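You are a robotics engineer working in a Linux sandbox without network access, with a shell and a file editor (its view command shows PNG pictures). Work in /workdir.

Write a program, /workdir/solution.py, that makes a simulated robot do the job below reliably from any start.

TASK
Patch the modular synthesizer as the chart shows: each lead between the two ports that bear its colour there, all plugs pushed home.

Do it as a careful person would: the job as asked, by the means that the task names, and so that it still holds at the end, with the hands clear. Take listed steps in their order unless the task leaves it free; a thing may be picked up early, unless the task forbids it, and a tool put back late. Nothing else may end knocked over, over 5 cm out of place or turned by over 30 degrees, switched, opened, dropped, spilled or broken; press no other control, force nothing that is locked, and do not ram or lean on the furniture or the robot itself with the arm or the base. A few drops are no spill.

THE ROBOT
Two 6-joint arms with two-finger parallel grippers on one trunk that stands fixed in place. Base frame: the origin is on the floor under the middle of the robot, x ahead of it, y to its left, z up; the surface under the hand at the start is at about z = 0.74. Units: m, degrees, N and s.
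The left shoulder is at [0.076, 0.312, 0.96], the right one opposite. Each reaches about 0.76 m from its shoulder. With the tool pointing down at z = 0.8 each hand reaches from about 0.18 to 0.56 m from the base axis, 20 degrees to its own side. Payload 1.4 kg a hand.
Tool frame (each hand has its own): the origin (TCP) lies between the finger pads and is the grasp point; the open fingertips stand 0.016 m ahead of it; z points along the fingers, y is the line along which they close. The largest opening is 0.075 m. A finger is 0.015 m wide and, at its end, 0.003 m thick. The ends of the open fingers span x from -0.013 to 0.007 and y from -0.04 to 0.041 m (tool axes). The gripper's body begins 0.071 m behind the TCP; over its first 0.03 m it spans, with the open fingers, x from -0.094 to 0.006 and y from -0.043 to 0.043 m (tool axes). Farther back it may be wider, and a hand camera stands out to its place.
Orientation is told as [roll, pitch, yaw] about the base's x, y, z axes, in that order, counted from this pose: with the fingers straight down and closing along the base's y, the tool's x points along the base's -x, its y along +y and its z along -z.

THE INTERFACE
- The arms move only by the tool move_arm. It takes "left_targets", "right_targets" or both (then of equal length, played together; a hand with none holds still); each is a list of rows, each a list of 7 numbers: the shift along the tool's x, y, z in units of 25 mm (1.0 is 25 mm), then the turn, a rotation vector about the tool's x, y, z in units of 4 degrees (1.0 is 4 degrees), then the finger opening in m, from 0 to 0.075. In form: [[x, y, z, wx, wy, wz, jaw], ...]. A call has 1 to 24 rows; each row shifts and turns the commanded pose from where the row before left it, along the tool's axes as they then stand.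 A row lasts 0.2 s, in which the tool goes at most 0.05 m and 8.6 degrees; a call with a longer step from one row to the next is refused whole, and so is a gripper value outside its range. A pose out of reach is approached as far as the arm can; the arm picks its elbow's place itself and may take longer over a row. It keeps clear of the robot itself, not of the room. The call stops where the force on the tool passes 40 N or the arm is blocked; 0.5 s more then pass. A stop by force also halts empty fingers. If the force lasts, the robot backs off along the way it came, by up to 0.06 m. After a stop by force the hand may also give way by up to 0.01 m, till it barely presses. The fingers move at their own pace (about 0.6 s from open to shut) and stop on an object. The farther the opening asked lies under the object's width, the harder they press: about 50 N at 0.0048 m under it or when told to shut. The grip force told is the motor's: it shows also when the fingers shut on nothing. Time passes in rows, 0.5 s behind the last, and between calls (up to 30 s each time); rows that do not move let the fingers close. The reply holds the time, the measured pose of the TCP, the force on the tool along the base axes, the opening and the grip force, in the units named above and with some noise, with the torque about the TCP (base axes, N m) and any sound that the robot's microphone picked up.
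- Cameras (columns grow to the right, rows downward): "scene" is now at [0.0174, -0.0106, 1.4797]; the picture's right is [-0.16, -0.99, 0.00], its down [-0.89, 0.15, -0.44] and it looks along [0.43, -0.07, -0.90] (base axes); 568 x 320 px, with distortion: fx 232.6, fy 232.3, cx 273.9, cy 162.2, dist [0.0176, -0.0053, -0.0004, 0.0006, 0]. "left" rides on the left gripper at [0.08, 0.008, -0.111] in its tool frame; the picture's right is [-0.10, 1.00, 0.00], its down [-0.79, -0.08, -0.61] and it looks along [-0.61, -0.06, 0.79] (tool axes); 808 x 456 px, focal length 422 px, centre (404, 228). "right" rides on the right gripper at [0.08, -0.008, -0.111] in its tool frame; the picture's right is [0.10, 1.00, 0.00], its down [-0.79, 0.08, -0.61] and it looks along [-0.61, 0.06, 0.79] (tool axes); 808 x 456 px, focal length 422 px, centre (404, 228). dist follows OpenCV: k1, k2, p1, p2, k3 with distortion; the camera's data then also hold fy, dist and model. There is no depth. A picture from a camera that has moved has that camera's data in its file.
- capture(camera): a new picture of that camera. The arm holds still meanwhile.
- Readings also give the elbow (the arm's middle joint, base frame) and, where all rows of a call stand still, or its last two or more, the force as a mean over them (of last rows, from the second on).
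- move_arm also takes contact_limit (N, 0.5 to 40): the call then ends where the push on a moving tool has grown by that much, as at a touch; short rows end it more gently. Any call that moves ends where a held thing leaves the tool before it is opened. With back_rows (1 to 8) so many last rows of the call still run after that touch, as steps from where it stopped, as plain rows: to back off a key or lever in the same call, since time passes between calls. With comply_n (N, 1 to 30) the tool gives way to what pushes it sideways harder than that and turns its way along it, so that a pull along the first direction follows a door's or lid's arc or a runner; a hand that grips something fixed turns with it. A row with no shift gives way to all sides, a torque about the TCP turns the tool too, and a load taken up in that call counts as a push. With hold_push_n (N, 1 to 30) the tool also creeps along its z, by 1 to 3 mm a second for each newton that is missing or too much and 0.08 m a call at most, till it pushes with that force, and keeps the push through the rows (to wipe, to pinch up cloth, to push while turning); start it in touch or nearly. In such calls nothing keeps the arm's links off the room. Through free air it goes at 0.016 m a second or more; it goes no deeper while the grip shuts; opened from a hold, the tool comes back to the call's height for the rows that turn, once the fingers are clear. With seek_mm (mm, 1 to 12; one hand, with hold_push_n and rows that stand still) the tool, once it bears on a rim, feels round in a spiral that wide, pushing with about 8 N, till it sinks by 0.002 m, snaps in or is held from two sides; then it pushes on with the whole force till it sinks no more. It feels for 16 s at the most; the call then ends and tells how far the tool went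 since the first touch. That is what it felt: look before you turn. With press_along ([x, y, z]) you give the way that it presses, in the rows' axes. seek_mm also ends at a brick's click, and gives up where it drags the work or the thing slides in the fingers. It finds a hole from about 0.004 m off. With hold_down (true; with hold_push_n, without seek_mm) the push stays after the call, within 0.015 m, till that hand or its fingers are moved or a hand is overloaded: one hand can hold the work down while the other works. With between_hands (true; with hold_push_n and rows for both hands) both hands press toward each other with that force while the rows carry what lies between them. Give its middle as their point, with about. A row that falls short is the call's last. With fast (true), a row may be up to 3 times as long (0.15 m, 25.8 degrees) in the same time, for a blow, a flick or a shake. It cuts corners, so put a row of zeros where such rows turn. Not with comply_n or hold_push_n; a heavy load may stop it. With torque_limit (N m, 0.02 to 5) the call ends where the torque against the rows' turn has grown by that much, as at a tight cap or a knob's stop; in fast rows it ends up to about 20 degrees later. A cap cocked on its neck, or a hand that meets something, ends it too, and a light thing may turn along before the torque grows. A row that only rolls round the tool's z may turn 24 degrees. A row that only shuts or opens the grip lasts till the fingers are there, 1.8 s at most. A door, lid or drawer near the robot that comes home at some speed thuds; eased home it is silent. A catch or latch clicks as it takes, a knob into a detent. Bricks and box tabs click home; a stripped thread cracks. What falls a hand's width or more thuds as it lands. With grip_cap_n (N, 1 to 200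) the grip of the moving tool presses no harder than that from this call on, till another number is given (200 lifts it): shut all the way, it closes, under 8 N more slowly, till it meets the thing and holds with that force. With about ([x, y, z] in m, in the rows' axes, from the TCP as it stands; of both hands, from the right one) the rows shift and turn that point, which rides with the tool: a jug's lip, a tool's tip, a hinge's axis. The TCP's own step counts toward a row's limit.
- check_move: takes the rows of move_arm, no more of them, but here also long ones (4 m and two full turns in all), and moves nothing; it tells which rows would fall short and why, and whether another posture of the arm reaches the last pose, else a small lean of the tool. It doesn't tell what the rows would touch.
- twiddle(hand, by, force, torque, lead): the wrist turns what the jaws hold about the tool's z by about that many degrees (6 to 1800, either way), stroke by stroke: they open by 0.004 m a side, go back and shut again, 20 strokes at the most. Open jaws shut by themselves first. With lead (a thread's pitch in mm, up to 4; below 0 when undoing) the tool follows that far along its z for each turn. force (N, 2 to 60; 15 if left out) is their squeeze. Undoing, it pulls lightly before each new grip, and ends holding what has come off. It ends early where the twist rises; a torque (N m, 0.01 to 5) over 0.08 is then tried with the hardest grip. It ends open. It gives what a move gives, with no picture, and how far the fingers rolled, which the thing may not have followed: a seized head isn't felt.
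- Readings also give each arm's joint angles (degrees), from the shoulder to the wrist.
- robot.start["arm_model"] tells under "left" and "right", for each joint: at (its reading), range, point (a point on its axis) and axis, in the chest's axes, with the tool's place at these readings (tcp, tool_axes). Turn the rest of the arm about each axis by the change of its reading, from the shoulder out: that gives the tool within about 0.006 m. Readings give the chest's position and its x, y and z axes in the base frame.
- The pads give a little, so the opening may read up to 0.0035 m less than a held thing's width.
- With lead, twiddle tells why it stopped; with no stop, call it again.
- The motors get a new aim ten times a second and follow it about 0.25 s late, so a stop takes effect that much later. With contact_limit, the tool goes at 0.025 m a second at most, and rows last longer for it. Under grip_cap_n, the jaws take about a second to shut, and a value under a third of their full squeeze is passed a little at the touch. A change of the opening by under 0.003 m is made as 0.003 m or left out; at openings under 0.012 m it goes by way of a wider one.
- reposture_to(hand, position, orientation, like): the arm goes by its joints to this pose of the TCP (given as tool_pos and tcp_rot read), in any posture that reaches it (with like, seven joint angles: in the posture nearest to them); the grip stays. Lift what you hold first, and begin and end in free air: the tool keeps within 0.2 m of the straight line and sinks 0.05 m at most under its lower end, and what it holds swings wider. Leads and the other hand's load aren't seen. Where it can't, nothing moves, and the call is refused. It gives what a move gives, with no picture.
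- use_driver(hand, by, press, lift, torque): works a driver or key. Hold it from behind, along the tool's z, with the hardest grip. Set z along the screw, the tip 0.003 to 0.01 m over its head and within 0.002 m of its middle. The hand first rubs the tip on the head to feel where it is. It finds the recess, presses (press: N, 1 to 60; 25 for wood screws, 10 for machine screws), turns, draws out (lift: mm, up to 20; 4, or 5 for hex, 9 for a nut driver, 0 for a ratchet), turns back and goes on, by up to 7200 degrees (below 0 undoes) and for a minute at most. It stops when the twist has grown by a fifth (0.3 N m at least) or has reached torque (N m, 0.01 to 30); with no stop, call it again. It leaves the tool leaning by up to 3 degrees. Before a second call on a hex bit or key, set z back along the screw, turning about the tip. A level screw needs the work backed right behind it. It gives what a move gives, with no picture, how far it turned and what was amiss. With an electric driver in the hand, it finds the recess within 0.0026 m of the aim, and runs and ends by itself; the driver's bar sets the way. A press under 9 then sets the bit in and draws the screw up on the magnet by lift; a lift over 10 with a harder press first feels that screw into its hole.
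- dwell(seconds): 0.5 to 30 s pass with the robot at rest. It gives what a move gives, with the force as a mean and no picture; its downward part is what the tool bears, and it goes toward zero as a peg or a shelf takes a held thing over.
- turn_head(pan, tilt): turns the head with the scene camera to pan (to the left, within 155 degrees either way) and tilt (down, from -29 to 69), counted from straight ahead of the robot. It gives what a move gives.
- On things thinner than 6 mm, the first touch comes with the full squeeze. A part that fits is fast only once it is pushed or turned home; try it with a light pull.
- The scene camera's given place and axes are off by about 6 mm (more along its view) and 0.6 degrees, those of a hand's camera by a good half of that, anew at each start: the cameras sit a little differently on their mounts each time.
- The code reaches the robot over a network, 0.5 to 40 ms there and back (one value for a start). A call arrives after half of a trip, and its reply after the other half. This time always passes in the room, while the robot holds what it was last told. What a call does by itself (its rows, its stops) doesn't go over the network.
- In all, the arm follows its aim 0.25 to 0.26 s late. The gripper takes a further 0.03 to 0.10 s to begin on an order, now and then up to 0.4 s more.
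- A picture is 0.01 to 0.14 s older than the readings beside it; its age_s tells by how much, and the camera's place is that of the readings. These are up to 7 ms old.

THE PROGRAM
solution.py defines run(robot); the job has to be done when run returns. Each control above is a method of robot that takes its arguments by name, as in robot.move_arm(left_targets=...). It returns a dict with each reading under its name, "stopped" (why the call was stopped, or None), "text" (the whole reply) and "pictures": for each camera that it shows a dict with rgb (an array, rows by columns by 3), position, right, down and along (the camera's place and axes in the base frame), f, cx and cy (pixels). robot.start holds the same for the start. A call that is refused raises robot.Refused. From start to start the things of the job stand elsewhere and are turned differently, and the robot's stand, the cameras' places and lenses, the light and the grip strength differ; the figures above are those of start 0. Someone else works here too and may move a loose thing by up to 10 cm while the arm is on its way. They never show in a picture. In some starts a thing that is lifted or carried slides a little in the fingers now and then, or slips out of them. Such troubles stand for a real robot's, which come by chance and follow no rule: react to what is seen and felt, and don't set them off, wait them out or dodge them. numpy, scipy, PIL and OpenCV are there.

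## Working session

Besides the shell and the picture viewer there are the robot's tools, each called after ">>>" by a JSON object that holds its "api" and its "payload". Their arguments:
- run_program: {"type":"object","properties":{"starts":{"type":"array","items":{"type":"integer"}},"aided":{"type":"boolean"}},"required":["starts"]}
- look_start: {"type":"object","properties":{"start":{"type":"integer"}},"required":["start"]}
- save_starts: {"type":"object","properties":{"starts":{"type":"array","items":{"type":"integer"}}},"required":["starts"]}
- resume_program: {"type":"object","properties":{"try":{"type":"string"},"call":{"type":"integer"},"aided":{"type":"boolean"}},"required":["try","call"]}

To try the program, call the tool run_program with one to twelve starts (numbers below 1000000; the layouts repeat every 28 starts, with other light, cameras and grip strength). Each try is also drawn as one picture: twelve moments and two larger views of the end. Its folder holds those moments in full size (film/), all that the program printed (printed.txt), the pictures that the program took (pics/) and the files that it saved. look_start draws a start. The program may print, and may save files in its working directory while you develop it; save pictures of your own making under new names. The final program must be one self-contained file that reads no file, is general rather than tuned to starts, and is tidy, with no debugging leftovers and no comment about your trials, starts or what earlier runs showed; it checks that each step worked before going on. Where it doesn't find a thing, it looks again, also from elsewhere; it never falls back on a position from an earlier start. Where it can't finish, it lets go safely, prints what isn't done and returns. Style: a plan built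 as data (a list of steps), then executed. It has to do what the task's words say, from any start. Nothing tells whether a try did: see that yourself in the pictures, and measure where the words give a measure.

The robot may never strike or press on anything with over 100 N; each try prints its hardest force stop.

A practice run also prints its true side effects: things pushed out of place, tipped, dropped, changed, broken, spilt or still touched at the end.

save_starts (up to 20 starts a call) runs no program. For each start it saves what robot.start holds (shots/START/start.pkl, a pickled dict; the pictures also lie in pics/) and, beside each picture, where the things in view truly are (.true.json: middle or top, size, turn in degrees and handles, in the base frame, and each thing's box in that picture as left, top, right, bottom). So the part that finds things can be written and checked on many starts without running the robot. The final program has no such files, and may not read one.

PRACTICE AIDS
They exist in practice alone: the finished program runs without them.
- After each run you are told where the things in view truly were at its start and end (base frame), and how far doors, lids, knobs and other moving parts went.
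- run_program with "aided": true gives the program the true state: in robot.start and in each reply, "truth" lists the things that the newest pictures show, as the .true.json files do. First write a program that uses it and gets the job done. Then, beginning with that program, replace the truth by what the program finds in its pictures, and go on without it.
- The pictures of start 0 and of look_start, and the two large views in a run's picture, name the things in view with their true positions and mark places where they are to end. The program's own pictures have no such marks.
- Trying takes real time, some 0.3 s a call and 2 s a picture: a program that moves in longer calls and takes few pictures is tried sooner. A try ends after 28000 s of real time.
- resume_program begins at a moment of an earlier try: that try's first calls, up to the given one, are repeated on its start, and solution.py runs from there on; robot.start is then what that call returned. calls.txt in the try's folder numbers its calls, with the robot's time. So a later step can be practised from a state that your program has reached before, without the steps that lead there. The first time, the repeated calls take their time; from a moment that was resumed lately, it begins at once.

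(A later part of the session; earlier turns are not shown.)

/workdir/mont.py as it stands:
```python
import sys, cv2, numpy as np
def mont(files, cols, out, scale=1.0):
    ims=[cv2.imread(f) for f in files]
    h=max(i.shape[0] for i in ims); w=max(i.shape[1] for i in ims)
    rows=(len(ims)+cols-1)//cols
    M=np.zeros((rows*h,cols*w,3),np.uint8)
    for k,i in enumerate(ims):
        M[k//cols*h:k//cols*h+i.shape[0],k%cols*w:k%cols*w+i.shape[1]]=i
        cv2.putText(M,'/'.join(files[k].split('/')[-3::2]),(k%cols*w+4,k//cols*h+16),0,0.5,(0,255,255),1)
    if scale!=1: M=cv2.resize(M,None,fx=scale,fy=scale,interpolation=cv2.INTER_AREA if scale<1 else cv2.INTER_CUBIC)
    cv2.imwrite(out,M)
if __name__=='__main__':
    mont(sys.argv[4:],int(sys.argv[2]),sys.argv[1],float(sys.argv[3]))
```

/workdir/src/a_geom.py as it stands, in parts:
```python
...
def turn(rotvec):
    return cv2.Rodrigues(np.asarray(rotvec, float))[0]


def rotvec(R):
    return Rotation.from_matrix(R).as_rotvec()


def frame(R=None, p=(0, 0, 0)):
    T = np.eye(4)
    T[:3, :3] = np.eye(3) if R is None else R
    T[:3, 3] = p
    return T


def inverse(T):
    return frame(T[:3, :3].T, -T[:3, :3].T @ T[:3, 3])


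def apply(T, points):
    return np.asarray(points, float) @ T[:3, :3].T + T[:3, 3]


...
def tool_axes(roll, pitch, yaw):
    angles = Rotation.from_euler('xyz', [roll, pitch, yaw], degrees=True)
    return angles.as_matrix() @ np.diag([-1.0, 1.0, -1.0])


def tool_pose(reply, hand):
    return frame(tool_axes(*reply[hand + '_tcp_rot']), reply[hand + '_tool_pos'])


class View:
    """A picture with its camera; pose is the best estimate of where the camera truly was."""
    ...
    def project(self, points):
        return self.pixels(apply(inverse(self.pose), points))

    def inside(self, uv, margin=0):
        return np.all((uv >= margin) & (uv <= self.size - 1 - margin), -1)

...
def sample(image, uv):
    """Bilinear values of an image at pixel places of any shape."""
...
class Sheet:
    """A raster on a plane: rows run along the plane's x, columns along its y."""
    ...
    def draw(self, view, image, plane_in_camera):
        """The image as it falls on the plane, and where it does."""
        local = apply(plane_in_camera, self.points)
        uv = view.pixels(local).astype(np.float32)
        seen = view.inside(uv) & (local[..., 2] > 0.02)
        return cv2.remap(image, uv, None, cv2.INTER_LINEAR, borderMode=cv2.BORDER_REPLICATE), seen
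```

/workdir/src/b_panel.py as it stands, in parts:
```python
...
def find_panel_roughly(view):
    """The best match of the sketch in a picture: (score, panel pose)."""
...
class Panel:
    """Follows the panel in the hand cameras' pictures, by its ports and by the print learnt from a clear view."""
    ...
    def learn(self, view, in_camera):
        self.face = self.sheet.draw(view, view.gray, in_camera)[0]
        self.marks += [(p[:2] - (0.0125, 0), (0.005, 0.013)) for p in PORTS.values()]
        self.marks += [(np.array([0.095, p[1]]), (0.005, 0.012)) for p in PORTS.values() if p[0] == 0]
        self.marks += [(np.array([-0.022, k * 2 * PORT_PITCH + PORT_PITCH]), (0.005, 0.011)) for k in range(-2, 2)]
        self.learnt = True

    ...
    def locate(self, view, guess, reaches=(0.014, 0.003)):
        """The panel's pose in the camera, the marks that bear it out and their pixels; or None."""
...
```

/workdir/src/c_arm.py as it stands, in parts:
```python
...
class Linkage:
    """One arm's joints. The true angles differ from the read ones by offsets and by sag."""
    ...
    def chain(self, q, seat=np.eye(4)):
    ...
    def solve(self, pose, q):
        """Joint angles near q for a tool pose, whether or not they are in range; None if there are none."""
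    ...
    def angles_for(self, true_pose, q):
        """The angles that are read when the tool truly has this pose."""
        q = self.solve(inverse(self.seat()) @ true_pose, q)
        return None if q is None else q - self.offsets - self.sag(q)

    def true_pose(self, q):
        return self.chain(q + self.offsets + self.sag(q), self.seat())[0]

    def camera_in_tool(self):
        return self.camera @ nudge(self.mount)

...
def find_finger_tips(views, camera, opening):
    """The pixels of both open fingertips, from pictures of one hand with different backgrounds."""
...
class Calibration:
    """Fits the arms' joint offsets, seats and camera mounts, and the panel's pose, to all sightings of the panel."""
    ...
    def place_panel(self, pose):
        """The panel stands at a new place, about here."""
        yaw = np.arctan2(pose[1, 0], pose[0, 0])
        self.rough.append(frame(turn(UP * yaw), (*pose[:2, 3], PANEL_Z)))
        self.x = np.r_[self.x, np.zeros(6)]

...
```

View /workdir/view/a.png

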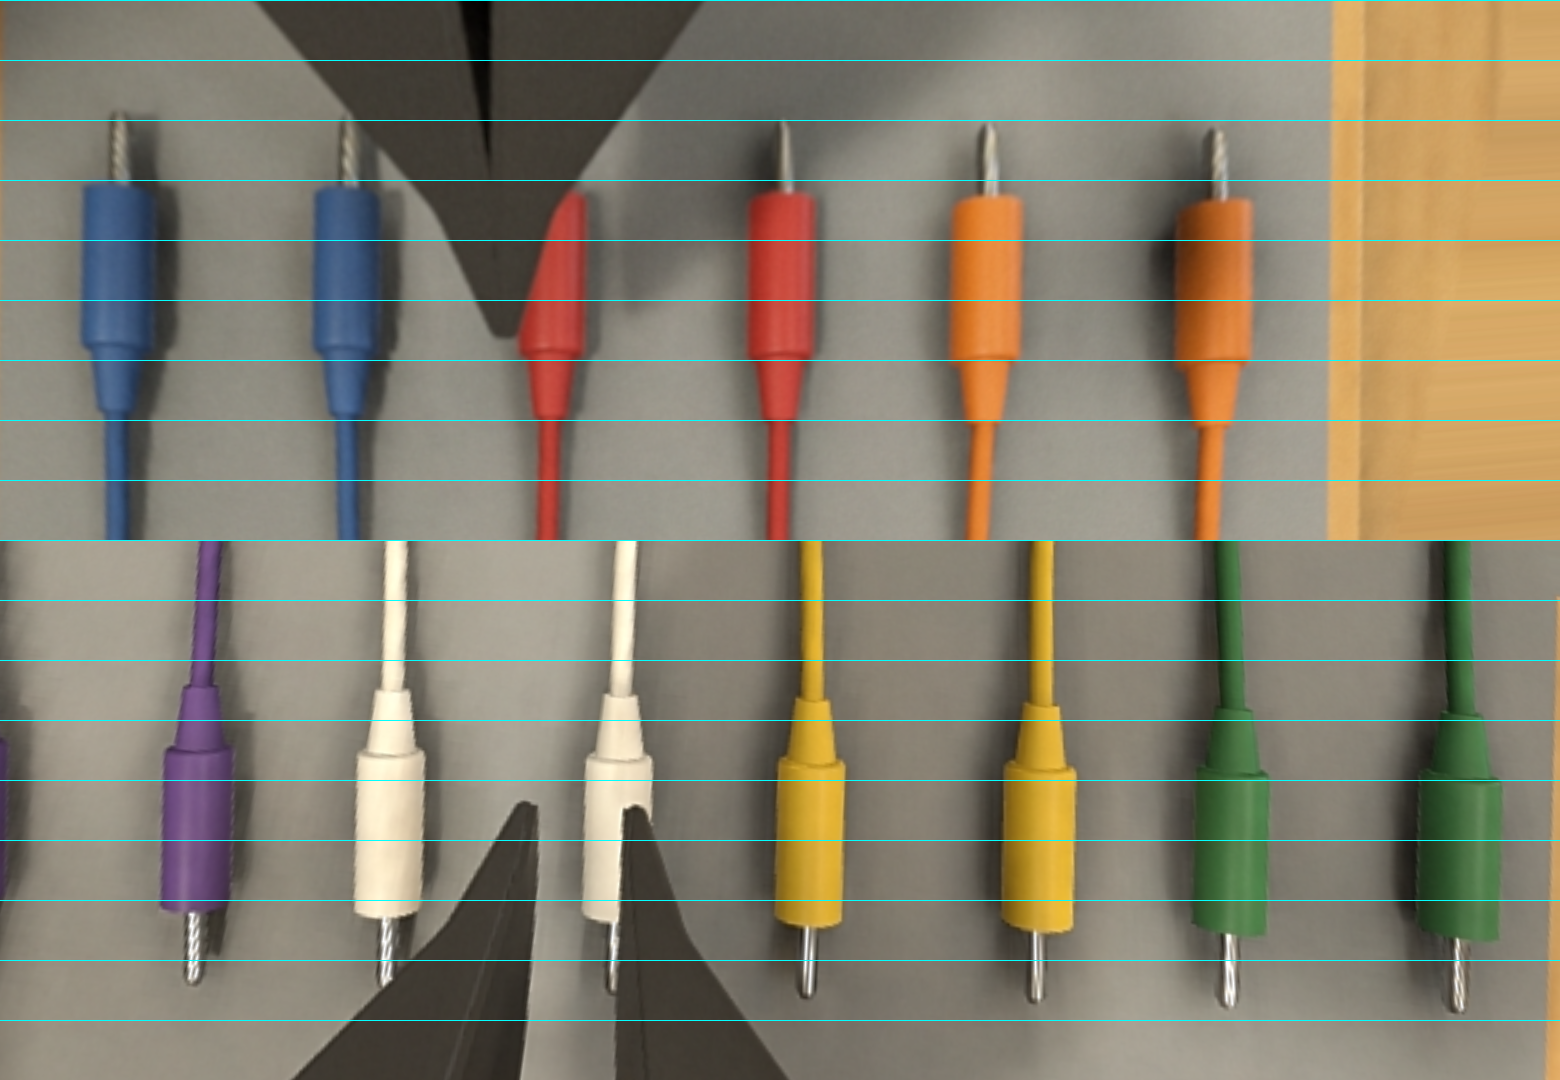

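```bash
cd /workdir; cat > src/e_rig.py <<'E'


# ---------------------------------------------------------------- moving and looking

OPEN = 0.075


class Trouble(Exception):
    """A step did not work."""


class Hand:
    """One arm, moved and read in true poses."""

    def __init__(self, rig, name):
        self.rig, self.name = rig, name
        self.side = 1 if name == 'left' else -1
        self.link = Linkage(rig.robot.start, name)
        self.commanded = tool_pose(rig.reply, name)
        self.jaw = min(rig.reply[name + '_gripper_width'], OPEN)

    def read(self, what):
        return self.rig.reply[f'{self.name}_{what}']

    @property
    def q(self):
        rounded = np.radians(self.read('joint angles'))[self.link.used]
        q = self.link.solve(tool_pose(self.rig.reply, self.name), rounded)
        return rounded if q is None else q

    @property
    def pose(self):
        return self.link.true_pose(self.q)

    @property
    def width(self):
        return self.read('gripper_width')

    def slack(self, pose):
        return self.link.slack(self.link.angles_for(pose, self.q))

    def as_read(self, pose):
        q = self.link.angles_for(pose, self.q)
        if self.link.slack(q) < 0:
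            raise Trouble(f'a pose is out of the {self.name} arm\'s reach')
        return self.link.chain(q)[0]

    def rows_through(self, goals, step, spin):
        rows, here = [], self.commanded
        for goal in goals:
            distance, angle = gap(here, goal)
            n = max(1, int(np.ceil(max(distance / step, angle / spin))))
            shift, twist = (goal[:3, 3] - here[:3, 3]) / n, rotvec(here[:3, :3].T @ goal[:3, :3]) / n
            for k in range(n):
                axes = here[:3, :3] @ turn(twist * k)
                rows.append([float(v) for v in (*axes.T @ shift / 0.025, *np.degrees(twist) / 4, self.jaw)])
            here = goal
        return rows

    def send(self, rows, **options):
        return self.rig.call('move_arm', **{self.name + '_targets': rows}, **options)

    def command(self, goals, step=0.03, spin=7.0, **options):
        """Moves the commanded pose through goals. Tells whether the way was free."""
        rows = self.rows_through(goals, step, spin)
        for first in range(0, len(rows), 24):
            if self.send(rows[first:first + 24], **options)['stopped']:
                self.resync()
                return False
        self.commanded = goals[-1]
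        distance, angle = gap(self.commanded, tool_pose(self.rig.reply, self.name))
        if distance > 0.012 or angle > 4:
            self.resync()
            return False
        return True

    def resync(self):
        self.commanded = tool_pose(self.rig.reply, self.name)

    def go(self, *poses, jaw=None, **options):
        if jaw is not None:
            self.jaw = jaw
        return self.command([self.as_read(pose) for pose in poses], **options)

    def settle(self, pose, within=0.0007, tries=4):
        """Works the rest of the error out against the joints' friction."""
        goal = self.as_read(pose)
        for _ in range(tries):
            now = tool_pose(self.rig.reply, self.name)
            error = goal[:3, 3] - now[:3, 3]
            LOG('   settle', np.round(error * 1000, 1), round(gap(goal, now)[1], 2))
            if np.linalg.norm(error) < within:
                break
            self.command([frame(self.commanded[:3, :3], self.commanded[:3, 3] + error)])

    def grip(self, jaw, **options):
        self.jaw = jaw
        self.send([[0, 0, 0, 0, 0, 0, jaw]], **options)

    def look(self):
        view = self.rig.picture(self.name)
        view.pose = self.pose @ self.link.camera_in_tool()
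        return view


class Rig:
    """The robot, with what it has learnt about itself and about the panel."""

    def __init__(self, robot):
        self.robot, self.reply = robot, robot.start
        self.hands = {name: Hand(self, name) for name in HANDS}
        self.calibration = Calibration({name: hand.link for name, hand in self.hands.items()})
        self.panel = Panel()

    def call(self, control, **arguments):
        self.reply = getattr(self.robot, control)(**arguments)
        return self.reply

    def picture(self, camera):
        return View(self.robot.capture(camera=camera)['pictures'][camera])

    def sight_panel(self, hand, view, guess=None):
        """Finds the panel in a hand's picture, learns from it, and sets the picture's pose by it."""
        guess = self.calibration.panel() if guess is None else guess
        found = self.panel.locate(view, inverse(view.pose) @ guess, (0.014, 0.006, 0.003))
        if found is None:
            return False
        in_camera, places, _ = found
        if not self.panel.learnt:
            self.panel.learn(view, in_camera)
        self.calibration.add(hand.name, hand.q, in_camera, places)
        self.calibration.fit()
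        view.pose = self.calibration.panel() @ inverse(in_camera)
        LOG('   panel', hand.name, len(places), np.round(gap(view.pose @ inverse(hand.link.camera_in_tool()), hand.pose) * np.array([1000, 1]), 1))
        return True


def looking_at(hand, point, distance, bearing, dip):
    """The tool pose whose camera sees the point, from a bearing and down by dip (degrees), clear of the fingers."""
    axes = turn(UP * np.radians(bearing)) @ tool_axes(0, dip - 64, 0)
    return frame(axes, point - axes @ (hand.link.camera[:3, 3] + distance * np.array([-0.44, 0, 0.90])))
E
cat > dev.py <<'E'
import pickle, time, os
_log = None
def LOG(*a):
    global _log
    if _log is None: _log = open('log.txt', 'w')
    print(*a, file=_log, flush=True)
class Counted:
    def __init__(self, robot, n=0): self._r = robot; self.n = n; self.start = robot.start; self.Refused = robot.Refused
    def __getattr__(self, k):
        f = getattr(self._r, k)
        def g(**kw):
            r = f(**kw); self.n += 1
            if k == 'capture':
                LOG(f'#{self.n} capture', kw['camera'], 'file', getattr(self._r, '_n', None))
            elif 'time' in r:
                h = 'left' if 'left_targets' in kw else 'right'
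                extra = [l for l in r['text'].split('\n') if not l.startswith(('left', 'right', 'chest', 'head', 'time'))]
                LOG(f'#{self.n} {k} {h} t={r["time"]}', len(kw.get(h + '_targets', [])), {a: b for a, b in kw.items() if 'targets' not in a} or '', r[h + '_tool_pos'], 'F', r[h + '_ft_force'], 'w', r[h + '_gripper_width'], r[h + '_gripper_force'], r['stopped'] or '', extra or '')
            return r
        return g
def checkpoint(rig, name, extra=None):
    import copy
    st = dict(n=rig.robot.n, hands={h: (H.commanded, H.jaw, H.link.__dict__) for h, H in rig.hands.items()}, cal={k: v for k, v in rig.calibration.__dict__.items() if k != 'linkages'},
              panel={k: v for k, v in rig.panel.__dict__.items() if k != 'sheet'}, start=rig.robot.start, reply=rig.reply, extra=extra)
    pickle.dump(st, open(f'ck_{name}.pkl', 'wb')); LOG('CHECKPOINT', name, rig.robot.n)
def restore(robot, path):
    st = pickle.load(open(path, 'rb'))
    r = Counted(robot, st['n']); r.start = st['start']; rig = Rig(r); rig.reply = st['reply']
    for h, (c, j, d) in st['hands'].items():
        rig.hands[h].commanded, rig.hands[h].jaw = c, j; rig.hands[h].link.__dict__.update(d)
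    rig.calibration.__dict__.update(st['cal']); rig.panel.__dict__.update(st['panel'])
    return rig, st['extra']
E
cat > exp1.py <<'E'

def survey(rig):
    L, R = rig.hands['left'], rig.hands['right']
    for H in (L, R): H.go(frame(tool_axes(0, 0, 0), (0.25, 0.45 * H.side, 1.02)))
    sc, P = find_panel_roughly(rig.picture('scene')); rig.calibration.place_panel(P)
    for H in (R, L):
        views = []
        for k, (y, d, b, dip) in enumerate([(0, .30, 0, 70), (-.05, .22, -35, 55), (0.06, .2, -80, 65), (0, .24, -10, 45), (.05, .22, 20, 75)]):
            H.go(looking_at(H, apply(P, (0.03, y * H.side, 0)), d, b * H.side, dip))
            v = H.look(); views.append(v)
            rig.sight_panel(H, v, find_panel_roughly(v)[1] if k == 0 else None)
        tips = find_finger_tips(views, H.link.camera, H.width); LOG(tips)
        rig.calibration.tips[H.name] = [(c, (uv - v.c) / v.f) for c, uv in tips]; rig.calibration.fit()
        H.go(frame(tool_axes(0, 0, 0), (0.27, 0.35 * H.side, 1.0)))

def red_plugs(v, z=0.7545):
    sh = Sheet(0.2, 0.55, 0.1, 0.4, 0.0005)
    im, seen = sh.draw(v, v.rgb, inverse(v.pose) @ frame(p=(0, 0, z))); im = im.astype(float)
    m = ((im[..., 0] > 2.3 * im[..., 1]) & (im[..., 1] < 1.5 * im[..., 2]) & (im[..., 0] > 80) & seen).astype(np.uint8)
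    o = cv2.morphologyEx(m, cv2.MORPH_OPEN, cv2.getStructuringElement(cv2.MORPH_ELLIPSE, (18, 18)))
    n, lab = cv2.connectedComponents(o); out = []
    for k in range(1, n):
        pts = sh.points[lab == k]; c = pts.mean(0); d = np.linalg.eigh(np.cov(pts.T))[1][:, 2]
        near = sh.points[(m > 0) & (np.linalg.norm(sh.points - c, axis=2) < 0.028)].mean(0)
        out.append((np.r_[c[:2], z], d * np.sign(d @ (c - near))))
    LOG(out); return out

def pick_pose(c, d, theta, along=0.0):
    t = np.radians(90 - theta)
    z = -UP * np.cos(t) + d * np.sin(t); x = d * np.cos(t) + UP * np.sin(t)
    Rm = np.c_[x, np.cross(z, x), z]
    return frame(Rm, c + d * along - Rm @ np.array([-0.001, 0, 0.0125]))

def lifted(T, h): return frame(p=UP * h) @ T

def run(robot):
    rig = Rig(Counted(robot)); survey(rig); checkpoint(rig, 'survey')
    L, R = rig.hands['left'], rig.hands['right']
    L.go(looking_at(L, np.array([0.32, 0.26, 0.754]), 0.25, 0, 70))
    c, d = red_plugs(L.look())[0]
    LOG('slack', [(th, L.slack(pick_pose(c, d, th))) for th in (90, 70, 60, 55, 50)])
    T = pick_pose(c, d, 58, -0.004)
    L.go(lifted(T, 0.12), jaw=0.03); L.go(lifted(T, 0.03))
    c, d = min(red_plugs(L.look()), key=lambda p: np.linalg.norm(p[0] - c))
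    T = pick_pose(c, d, 58, -0.004)
    L.go(lifted(T, 0.015)); L.settle(lifted(T, 0.015)); L.look()
    R.go(looking_at(R, np.array([0.32, 0.26, 0.8]), 0.45, 85, 30)); R.look()
    checkpoint(rig, 'over', (c, d, T))
    L.go(lifted(T, -0.004), step=0.002, contact_limit=6); LOG('down', (inverse(T) @ L.pose)[:3, 3], L.pose[2, 3] - T[2, 3]); L.look(); R.look()
    L.grip(0.0); L.look()
    for h in (0.03, 0.08, 0.15):
        L.go(lifted(T, h), step=0.015); L.look(); R.look()
    rig.picture('scene')
    checkpoint(rig, 'lifted', (c, d, T))
E
cat > mk.sh <<'E'
#!/bin/bash
cat src/*.py dev.py "$@" > solution.py
E
chmod +x mk.sh; ./mk.sh exp1.py
```

```text
(no output)
```

>>> {"api": "run_program", "payload": {"starts": [0]}}

```text
start 0: the program crashed; ended at 4 s after 3 calls; force stops 0; side effects: none; picture: runs/007_start0/film.png
truly, at the start (base frame, m): red patch lead middle [0.325, 0.353, 0.751]; red plug middle [0.306, 0.256, 0.754], turned 31.0 degrees; red plug middle [0.344, 0.256, 0.754], turned 89.0 degrees; orange patch lead middle [0.398, 0.353, 0.751]; orange plug middle [0.378, 0.256, 0.754], turned 38.0 degrees; orange plug middle [0.416, 0.256, 0.754], turned 161.0 degrees; yellow patch lead middle [0.36, -0.352, 0.751]; yellow plug middle [0.34, -0.256, 0.754], turned 92.0 degrees; yellow plug middle [0.378, -0.256, 0.754], turned 144.0 degrees; green patch lead middle [0.43, -0.352, 0.751]; green plug middle [0.41, -0.255, 0.754], turned 165.0 degrees; green plug middle [0.448, -0.255, 0.754], turned 21.0 degrees; blue patch lead middle [0.254, 0.353, 0.751]; blue plug middle [0.234, 0.256, 0.754], turned 37.0 degrees; blue plug middle [0.272, 0.256, 0.754], turned 50.0 degrees; purple patch lead middle [0.22, -0.353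, 0.751]
truly, at the end (base frame, m): red patch lead middle [0.325, 0.353, 0.751]; red plug middle [0.306, 0.256, 0.754], turned 31.0 degrees; red plug middle [0.344, 0.256, 0.754], turned 89.0 degrees; orange patch lead middle [0.398, 0.353, 0.751]; orange plug middle [0.378, 0.256, 0.754], turned 38.0 degrees; orange plug middle [0.416, 0.256, 0.754], turned 161.0 degrees; yellow patch lead middle [0.36, -0.352, 0.751]; yellow plug middle [0.34, -0.256, 0.754], turned 92.0 degrees; yellow plug middle [0.378, -0.256, 0.754], turned 144.0 degrees; green patch lead middle [0.43, -0.352, 0.751]; green plug middle [0.41, -0.255, 0.754], turned 165.0 degrees; green plug middle [0.448, -0.255, 0.754], turned 21.0 degrees; blue patch lead middle [0.254, 0.353, 0.751]; blue plug middle [0.234, 0.256, 0.754], turned 37.0 degrees; blue plug middle [0.272, 0.256, 0.754], turned 50.0 degrees; purple patch lead middle [0.22, -0.353, 0.751]
Traceback (most recent call last):
  File "solution.py", line 632, in run
    rig = Rig(Counted(robot)); survey(rig); checkpoint(rig, 'survey')
                               ~~~~~~^^^^^
  File "solution.py", line 604, in survey
    H.go(looking_at(H, apply(P, (0.03, y * H.side, 0)), d, b * H.side, dip))
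    ~~~~^^^^^^^^^^^^^^^^^^^^^^^^^^^^^^^^^^^^^^^^^^^^^^^^^^^^^^^^^^^^^^^^^^^^
  File "solution.py", line 505, in go
    return self.command([self.as_read(pose) for pose in poses], **options)
                         ~~~~~~~~~~~~^^^^^^
  File "solution.py", line 467, in as_read
    raise Trouble(f'a pose is out of the {self.name} arm\'s reach')
<run_path>.Trouble: a pose is out of the right arm's reach
```

```bash
cd /workdir; cat > t10.py <<'E'
import pickle,time,sys,json
for f in ['a_geom','b_panel','c_arm','e_rig']: exec(open(f'src/{f}.py').read())
np.set_printoptions(suppress=True,precision=0,linewidth=220)
start=pickle.load(open('shots/1/start.pkl','rb'))
L={h:Linkage(start,h) for h in HANDS}
def sl(h,T):
    l=L[h]; return max(l.slack(l.solve(T,l.rest+np.array([0,0,0,0,0,a]))) for a in (0,-1.5,1.5)) 
def pick_pose(c, d, theta):
    t = np.radians(90 - theta)
    z = -UP * np.cos(t) + d * np.sin(t); x = d * np.cos(t) + UP * np.sin(t)
    return frame(np.c_[x, np.cross(z, x), z], c)
def ins(c,az,theta):
    h=np.array([np.cos(az),np.sin(az),0]); t=np.radians(theta)
    z=-UP*np.cos(t)+h*np.sin(t); x=-UP*np.sin(t)-h*np.cos(t)
    return frame(np.c_[x,np.cross(z,x),z],c)
az=np.arange(-180,180,20); print('dir',az)
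for th in (55,90):
  print('pick theta',th,'(left arm)')
  for c in [(.22,.26),(.3,.33),(.4,.25),(.49,.34),(.25,.1),(.25,-.05),(.47,.1)]:
    print(c,np.array([sl('left',pick_pose(np.array([*c,.765]),np.array([np.cos(a),np.sin(a),0]),th)) for a in np.radians(az)]).astype(int))
for th in (55,10):
  print('insert theta',th)
  for c in [(.32,.14),(.41,.1),(.36,0),(.32,-.1),(.42,-.2)]:
    print(c,np.array([sl('left',ins(np.array([*c,.83]),a,th)) for a in np.radians(az)]).astype(int))
class H: link=L['left']
print('look: dips 30..90')
for dist in (.2,.3):
  for b in (0,-40,-80):
    print(dist,b,np.array([sl('left',looking_at(H,np.array([.39,-.04,.788]),dist,b,dip)) for dip in range(30,91,10)]).astype(int))
E
python3 t10.py
```

```text
dir [-180 -160 -140 -120 -100  -80  -60  -40  -20    0   20   40   60   80  100  120  140  160]
pick theta 55 (left arm)
(0.22, 0.26) [ 34  37  43  39  29  18   5  -9 -90 -90  -3  10  22  33  43  40  36  34]
(0.3, 0.33) [ 21  21  25  32  43  44  30  15 -14 -90 -90  -5  19  34  48  40  30  24]
(0.4, 0.25) [ -4   1  12  26  44  33   7 -19 -90 -90 -23   3  29  47  29  14   3  -3]
(0.49, 0.34) [-90 -90 -90 -90  13  38  19  -6 -90 -90 -90 -20   5  30  26  -1 -90 -90]
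(0.25, 0.1) [ 24  35  49  41  17 -10 -90 -90 -20   8  33  51  40  28  19  15  14  17]
(0.25, -0.05) [  8  29  37  12 -13 -90 -90 -90  -9  16  40  25   5 -90 -90 -90 -90 -90]
(0.47, 0.1) [-90 -90 -90  21  28   3 -21 -90 -90 -90  -6  19  33   0 -90 -90 -90 -90]
pick theta 90 (left arm)
(0.22, 0.26) [ 25  23  21  19  15  12  -2 -27 -90 -90 -17   6  13  17  20  22  24  25]
(0.3, 0.33) [ 44  43  42  40  37  33  15  -6 -90 -90 -90 -22   0  21  34  38  41  43]
(0.4, 0.25) [ 50  50  52  53  36  16  -4 -26 -90 -90 -90  -7  13  33  53  52  51  50]
(0.49, 0.34) [ 34  34  35  37  40  29   8 -12 -90 -90 -90 -23  -2  18  38  39  36  35]
(0.25, 0.1) [ 49  46  40  20   0 -22 -90 -90 -90  -8  13  33  45  48  51  52  53  52]
(0.25, -0.05) [ 44  42  22   2 -19 -90 -90 -90 -15   5  25  45  44  42  41  41  41  43]
(0.47, 0.1) [ 28  31  34  37  17  -3 -24 -90 -90 -90 -11   9  29  35  32  29  28  27]
insert theta 55
(0.32, 0.14) [-90 -90 -23  -2  28  27  14   8   9  16  29  22  -6 -25 -90 -90 -90 -90]
(0.41, 0.1) [-90 -90 -21   1  33  40  37  31  31  37  40  33   2 -20 -90 -90 -90 -90]
(0.36, 0) [-90 -90  -3  27  38  44  37  35  40  44  34  11 -15 -90 -90 -90 -90 -90]
(0.32, -0.1) [-90 -90  16  35  46  53  49  51  51  37  27 -90 -90 -90 -90 -90 -90 -90]
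(0.42, -0.2) [-90 -90 -90 -90  46  62  67  66  55  38 -90 -90 -90 -90 -90 -90 -90 -90]
insert theta 10
(0.32, 0.14) [-90  -8  11  32  49  51  53  54  54  53  51  48  29   8 -11 -90 -90 -90]
(0.41, 0.1) [-90 -11   9  29  38  41  43  45  45  44  41  39  30   9 -10 -90 -90 -90]
(0.36, 0) [-16   4  24  35  38  40  41  42  41  39  36  33  14  -5 -26 -90 -90 -90]
(0.32, -0.1) [ -3  16  23  26  29  31  32  31  30  27  24  21   2 -18 -90 -90 -90 -24]
(0.42, -0.2) [-90 -90 -90 -90 -90 -90 -90 -90 -90 -90 -90 -90 -90 -90 -90 -90 -90 -90]
look: dips 30..90
0.2 0 [ 57  45  32  16 -90 -90 -90]
0.2 -40 [ 60  59  40  18 -90 -90 -90]
0.2 -80 [ 66  53  37  19 -90 -90 -90]
0.3 0 [ 44  33  21   5 -90 -90 -90]
0.3 -40 [ 45  51  32  10 -90 -90 -90]
0.3 -80 [ 57  43  27   9 -90 -90 -90]
```

```bash
cd /workdir; sed -i 's/\[(0, .30, 0, 70), (-.05, .22, -35, 55), (0.06, .2, -80, 65), (0, .24, -10, 45), (.05, .22, 20, 75)\]/[(0, .28, 0, 56), (-.05, .22, -35, 55), (0.06, .2, -80, 62), (0, .24, -10, 42), (.05, .22, 20, 60)]/' exp1.py; ./mk.sh exp1.py
```

```text
(no output)
```

>>> {"api": "run_program", "payload": {"starts": [0]}}

```text
start 0: the program crashed; ended at 39 s after 27 calls; force stops 0; side effects: none; picture: runs/008_start0/film.png
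truly, at the start (base frame, m): red patch lead middle [0.325, 0.353, 0.751]; red plug middle [0.306, 0.256, 0.754], turned 31.0 degrees; red plug middle [0.344, 0.256, 0.754], turned 89.0 degrees; orange patch lead middle [0.398, 0.353, 0.751]; orange plug middle [0.378, 0.256, 0.754], turned 38.0 degrees; orange plug middle [0.416, 0.256, 0.754], turned 161.0 degrees; yellow patch lead middle [0.36, -0.352, 0.751]; yellow plug middle [0.34, -0.256, 0.754], turned 92.0 degrees; yellow plug middle [0.378, -0.256, 0.754], turned 144.0 degrees; green patch lead middle [0.43, -0.352, 0.751]; green plug middle [0.41, -0.255, 0.754], turned 165.0 degrees; green plug middle [0.448, -0.255, 0.754], turned 21.0 degrees; blue patch lead middle [0.254, 0.353, 0.751]; blue plug middle [0.234, 0.256, 0.754], turned 37.0 degrees; blue plug middle [0.272, 0.256, 0.754], turned 50.0 degrees; purple patch lead middle [0.22, -0.353, 0.751]
truly, at the end (base frame, m): red patch lead middle [0.325, 0.353, 0.751]; red plug middle [0.306, 0.256, 0.754], turned 31.0 degrees; red plug middle [0.344, 0.256, 0.754], turned 89.0 degrees; orange patch lead middle [0.398, 0.353, 0.751]; orange plug middle [0.378, 0.256, 0.754], turned 38.0 degrees; orange plug middle [0.416, 0.256, 0.754], turned 161.0 degrees; yellow patch lead middle [0.36, -0.352, 0.751]; yellow plug middle [0.34, -0.256, 0.754], turned 92.0 degrees; yellow plug middle [0.378, -0.256, 0.754], turned 144.0 degrees; green patch lead middle [0.43, -0.352, 0.751]; green plug middle [0.41, -0.255, 0.754], turned 165.0 degrees; green plug middle [0.448, -0.255, 0.754], turned 21.0 degrees; blue patch lead middle [0.254, 0.353, 0.751]; blue plug middle [0.234, 0.256, 0.754], turned 37.0 degrees; blue plug middle [0.272, 0.256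, 0.754], turned 50.0 degrees; purple patch lead middle [0.22, -0.353, 0.751]
Traceback (most recent call last):
  File "solution.py", line 635, in run
    c, d = red_plugs(L.look())[0]
           ~~~~~~~~~~~~~~~~~~~^^^
IndexError: list index out of range
```

```bash
cd /workdir; grep -v "^#" runs/008_start0/log.txt | cut -c1-200; tail -3 runs/008_start0/log.txt; cat > last.py <<'E'
import sys,glob
from mont import mont
run=sys.argv[1]; fs=sorted(glob.glob(f'runs/{run}/pics/*.png'),key=lambda f:int(f.split('/')[-1].split('_')[0]))
sel=sys.argv[2]
fs=eval(f'fs[{sel}]') if ':' in sel else [f for f in fs if int(f.split('/')[-1].split('_')[0]) in eval(f'[{sel}]')]
mont(fs,int(sys.argv[3]),'view/a.png',float(sys.argv[4]))
E
python3 last.py 008_start0 -2: 2 0.7
```

```text
   panel right 20 [0.2 0.1]
   panel right 23 [0.7 0.4]
   panel right 38 [0.4 0.2]
   panel right 39 [0.7 0.1]
   panel right 37 [0.5 0.5]
[(array([ 0.006 , -0.0388,  0.016 ]), array([288.70638196, 162.04807235])), (array([0.006 , 0.0388, 0.016 ]), array([510.59107464, 181.55035147]))]
   panel left 47 [3.2 1.3]
   panel left 24 [1.7 1. ]
   panel left 29 [1.6 1. ]
   panel left 39 [1.2 0.1]
   panel left 28 [0.8 0.5]
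[(array([ 0.006 , -0.0388,  0.016 ]), array([294.47329214, 174.5376334 ])), (array([0.006 , 0.0388, 0.016 ]), array([520.34752229, 154.28316196]))]
CHECKPOINT survey 25
[]
#26 move_arm left t=39.0 6  [0.314, 0.2481, 0.8675] F [-2.6, 0.5, 0.7] w 0.075 0.0  
#27 capture left file 28
[]
```

View /workdir/view/a.png

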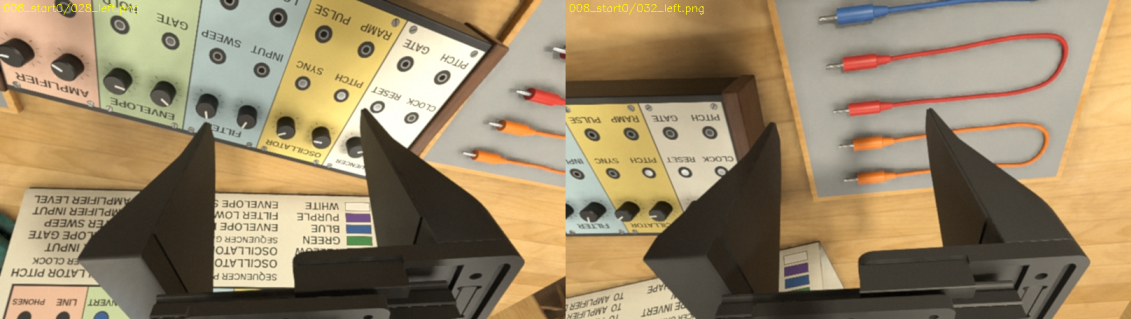

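```bash
cd /workdir; cat > t11.py <<'E'
import pickle,time,sys,json
for f in ['a_geom','b_panel','c_arm']: exec(open(f'src/{f}.py').read())
np.set_printoptions(suppress=True,precision=2,linewidth=220)
acc={}
def lc(rgb):
    l=np.log(np.asarray(rgb,float)+4); return np.array([l[0]-l[1],l[1]-l[2],l.max()])
for s in range(28):
  st=pickle.load(open(f'shots/{s}/start.pkl','rb'))
  for h in HANDS:
    im=st['pictures'][h]['rgb']; T=[t for t in json.load(open(f'shots/{s}/pics/000_{h}.true.json'))['things'] if 'box' in t and 'plug' in t['name']]
    got={};mat=[]
    for t in T:
        l,tp,r,b=t['box']
        if r-l<35 or l<3 or r>805 or tp<25: continue
        c=np.median(im[(tp+b)//2-2:(tp+b)//2+3,(l+r)//2-3:(l+r)//2+4].reshape(-1,3),0)
        if c.max()<60: continue
        got.setdefault(t['name'],[]).append(c); mat.append(np.median(im[tp-9:tp-5,(l+r)//2-5:(l+r)//2+5].reshape(-1,3),0))
    if len(mat)<2: continue
    m=lc(np.median(mat,0)); acc.setdefault('mat',[]).append(m)
    for k,v in got.items():
        for c in v: acc.setdefault(k,[]).append(lc(c)-m)
    v=View(st['pictures'][h]); sc,P=find_panel_roughly(v)
    if sc>.7:
        for k in range(5):
            uv=v.project(apply(P,[[x,(2-k)*.061+y,0] for x in (.012,.05,.055) for y in (-.01,0,.01)]))
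            if v.inside(uv).all(): 
                c=np.median(sample(im,uv),0)
                if c.max()>90: acc.setdefault(f'mod{k}',[]).append(lc(c)-m)
        for nm,x in (('woodfront',-.055),('woodback',.17)):
            uv=v.project(apply(P,[[x,y,-.048] for y in np.linspace(-.03,.03,9)]))
            if v.inside(uv).all(): acc.setdefault(nm,[]).append(lc(np.median(sample(im,uv),0))-m)
for k,v in sorted(acc.items()): print(k,len(v),np.percentile(v,10,0),np.median(v,0),np.percentile(v,90,0))
start,log=pickle.load(open('runs/006_start0/log.pkl','rb')); im=[l for l in log if l[0]=='right'][26][2]['rgb']
print('purple',lc(im[200,542])-lc(im[150,510]),'white',lc(im[190,470])-lc(im[150,510]))
E
python3 t11.py
```

```text
blue plug 31 [-0.34 -0.41 -0.02] [-0.28 -0.34  0.11] [-0.21 -0.31  0.17]
green plug 64 [-0.5   0.41 -0.49] [-0.46  0.44 -0.24] [-0.41  0.48 -0.1 ]
mat 55 [0.   0.03 4.76] [0.03 0.08 4.95] [0.06 0.11 5.1 ]
mod0 27 [-0.01  0.01  0.25] [0.01 0.04 0.38] [0.03 0.06 0.61]
mod1 28 [0.08 0.42 0.13] [0.1  0.45 0.25] [0.12 0.49 0.58]
mod2 28 [-0.12 -0.06  0.1 ] [-0.11 -0.05  0.2 ] [-0.09 -0.02  0.44]
mod3 28 [-0.09  0.15  0.32] [-0.07  0.17  0.39] [-0.06  0.2   0.5 ]
mod4 26 [0.07 0.08 0.39] [0.15 0.09 0.48] [0.19 0.12 0.63]
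orange plug 77 [0.39 0.49 0.3 ] [0.48 0.61 0.44] [0.58 0.81 0.55]
red plug 67 [0.71 0.04 0.22] [0.78 0.07 0.32] [0.97 0.12 0.41]
woodback 28 [ 0.15  0.2  -1.07] [0.21 0.38 0.15] [0.23 0.41 0.4 ]
woodfront 18 [0.2  0.36 0.04] [0.22 0.39 0.12] [0.24 0.42 0.27]
yellow plug 53 [0.11 0.92 0.38] [0.17 1.04 0.49] [0.19 1.12 0.6 ]
purple [ 0.28 -0.51 -0.19] white [0.04 0.06 0.4 ]
```

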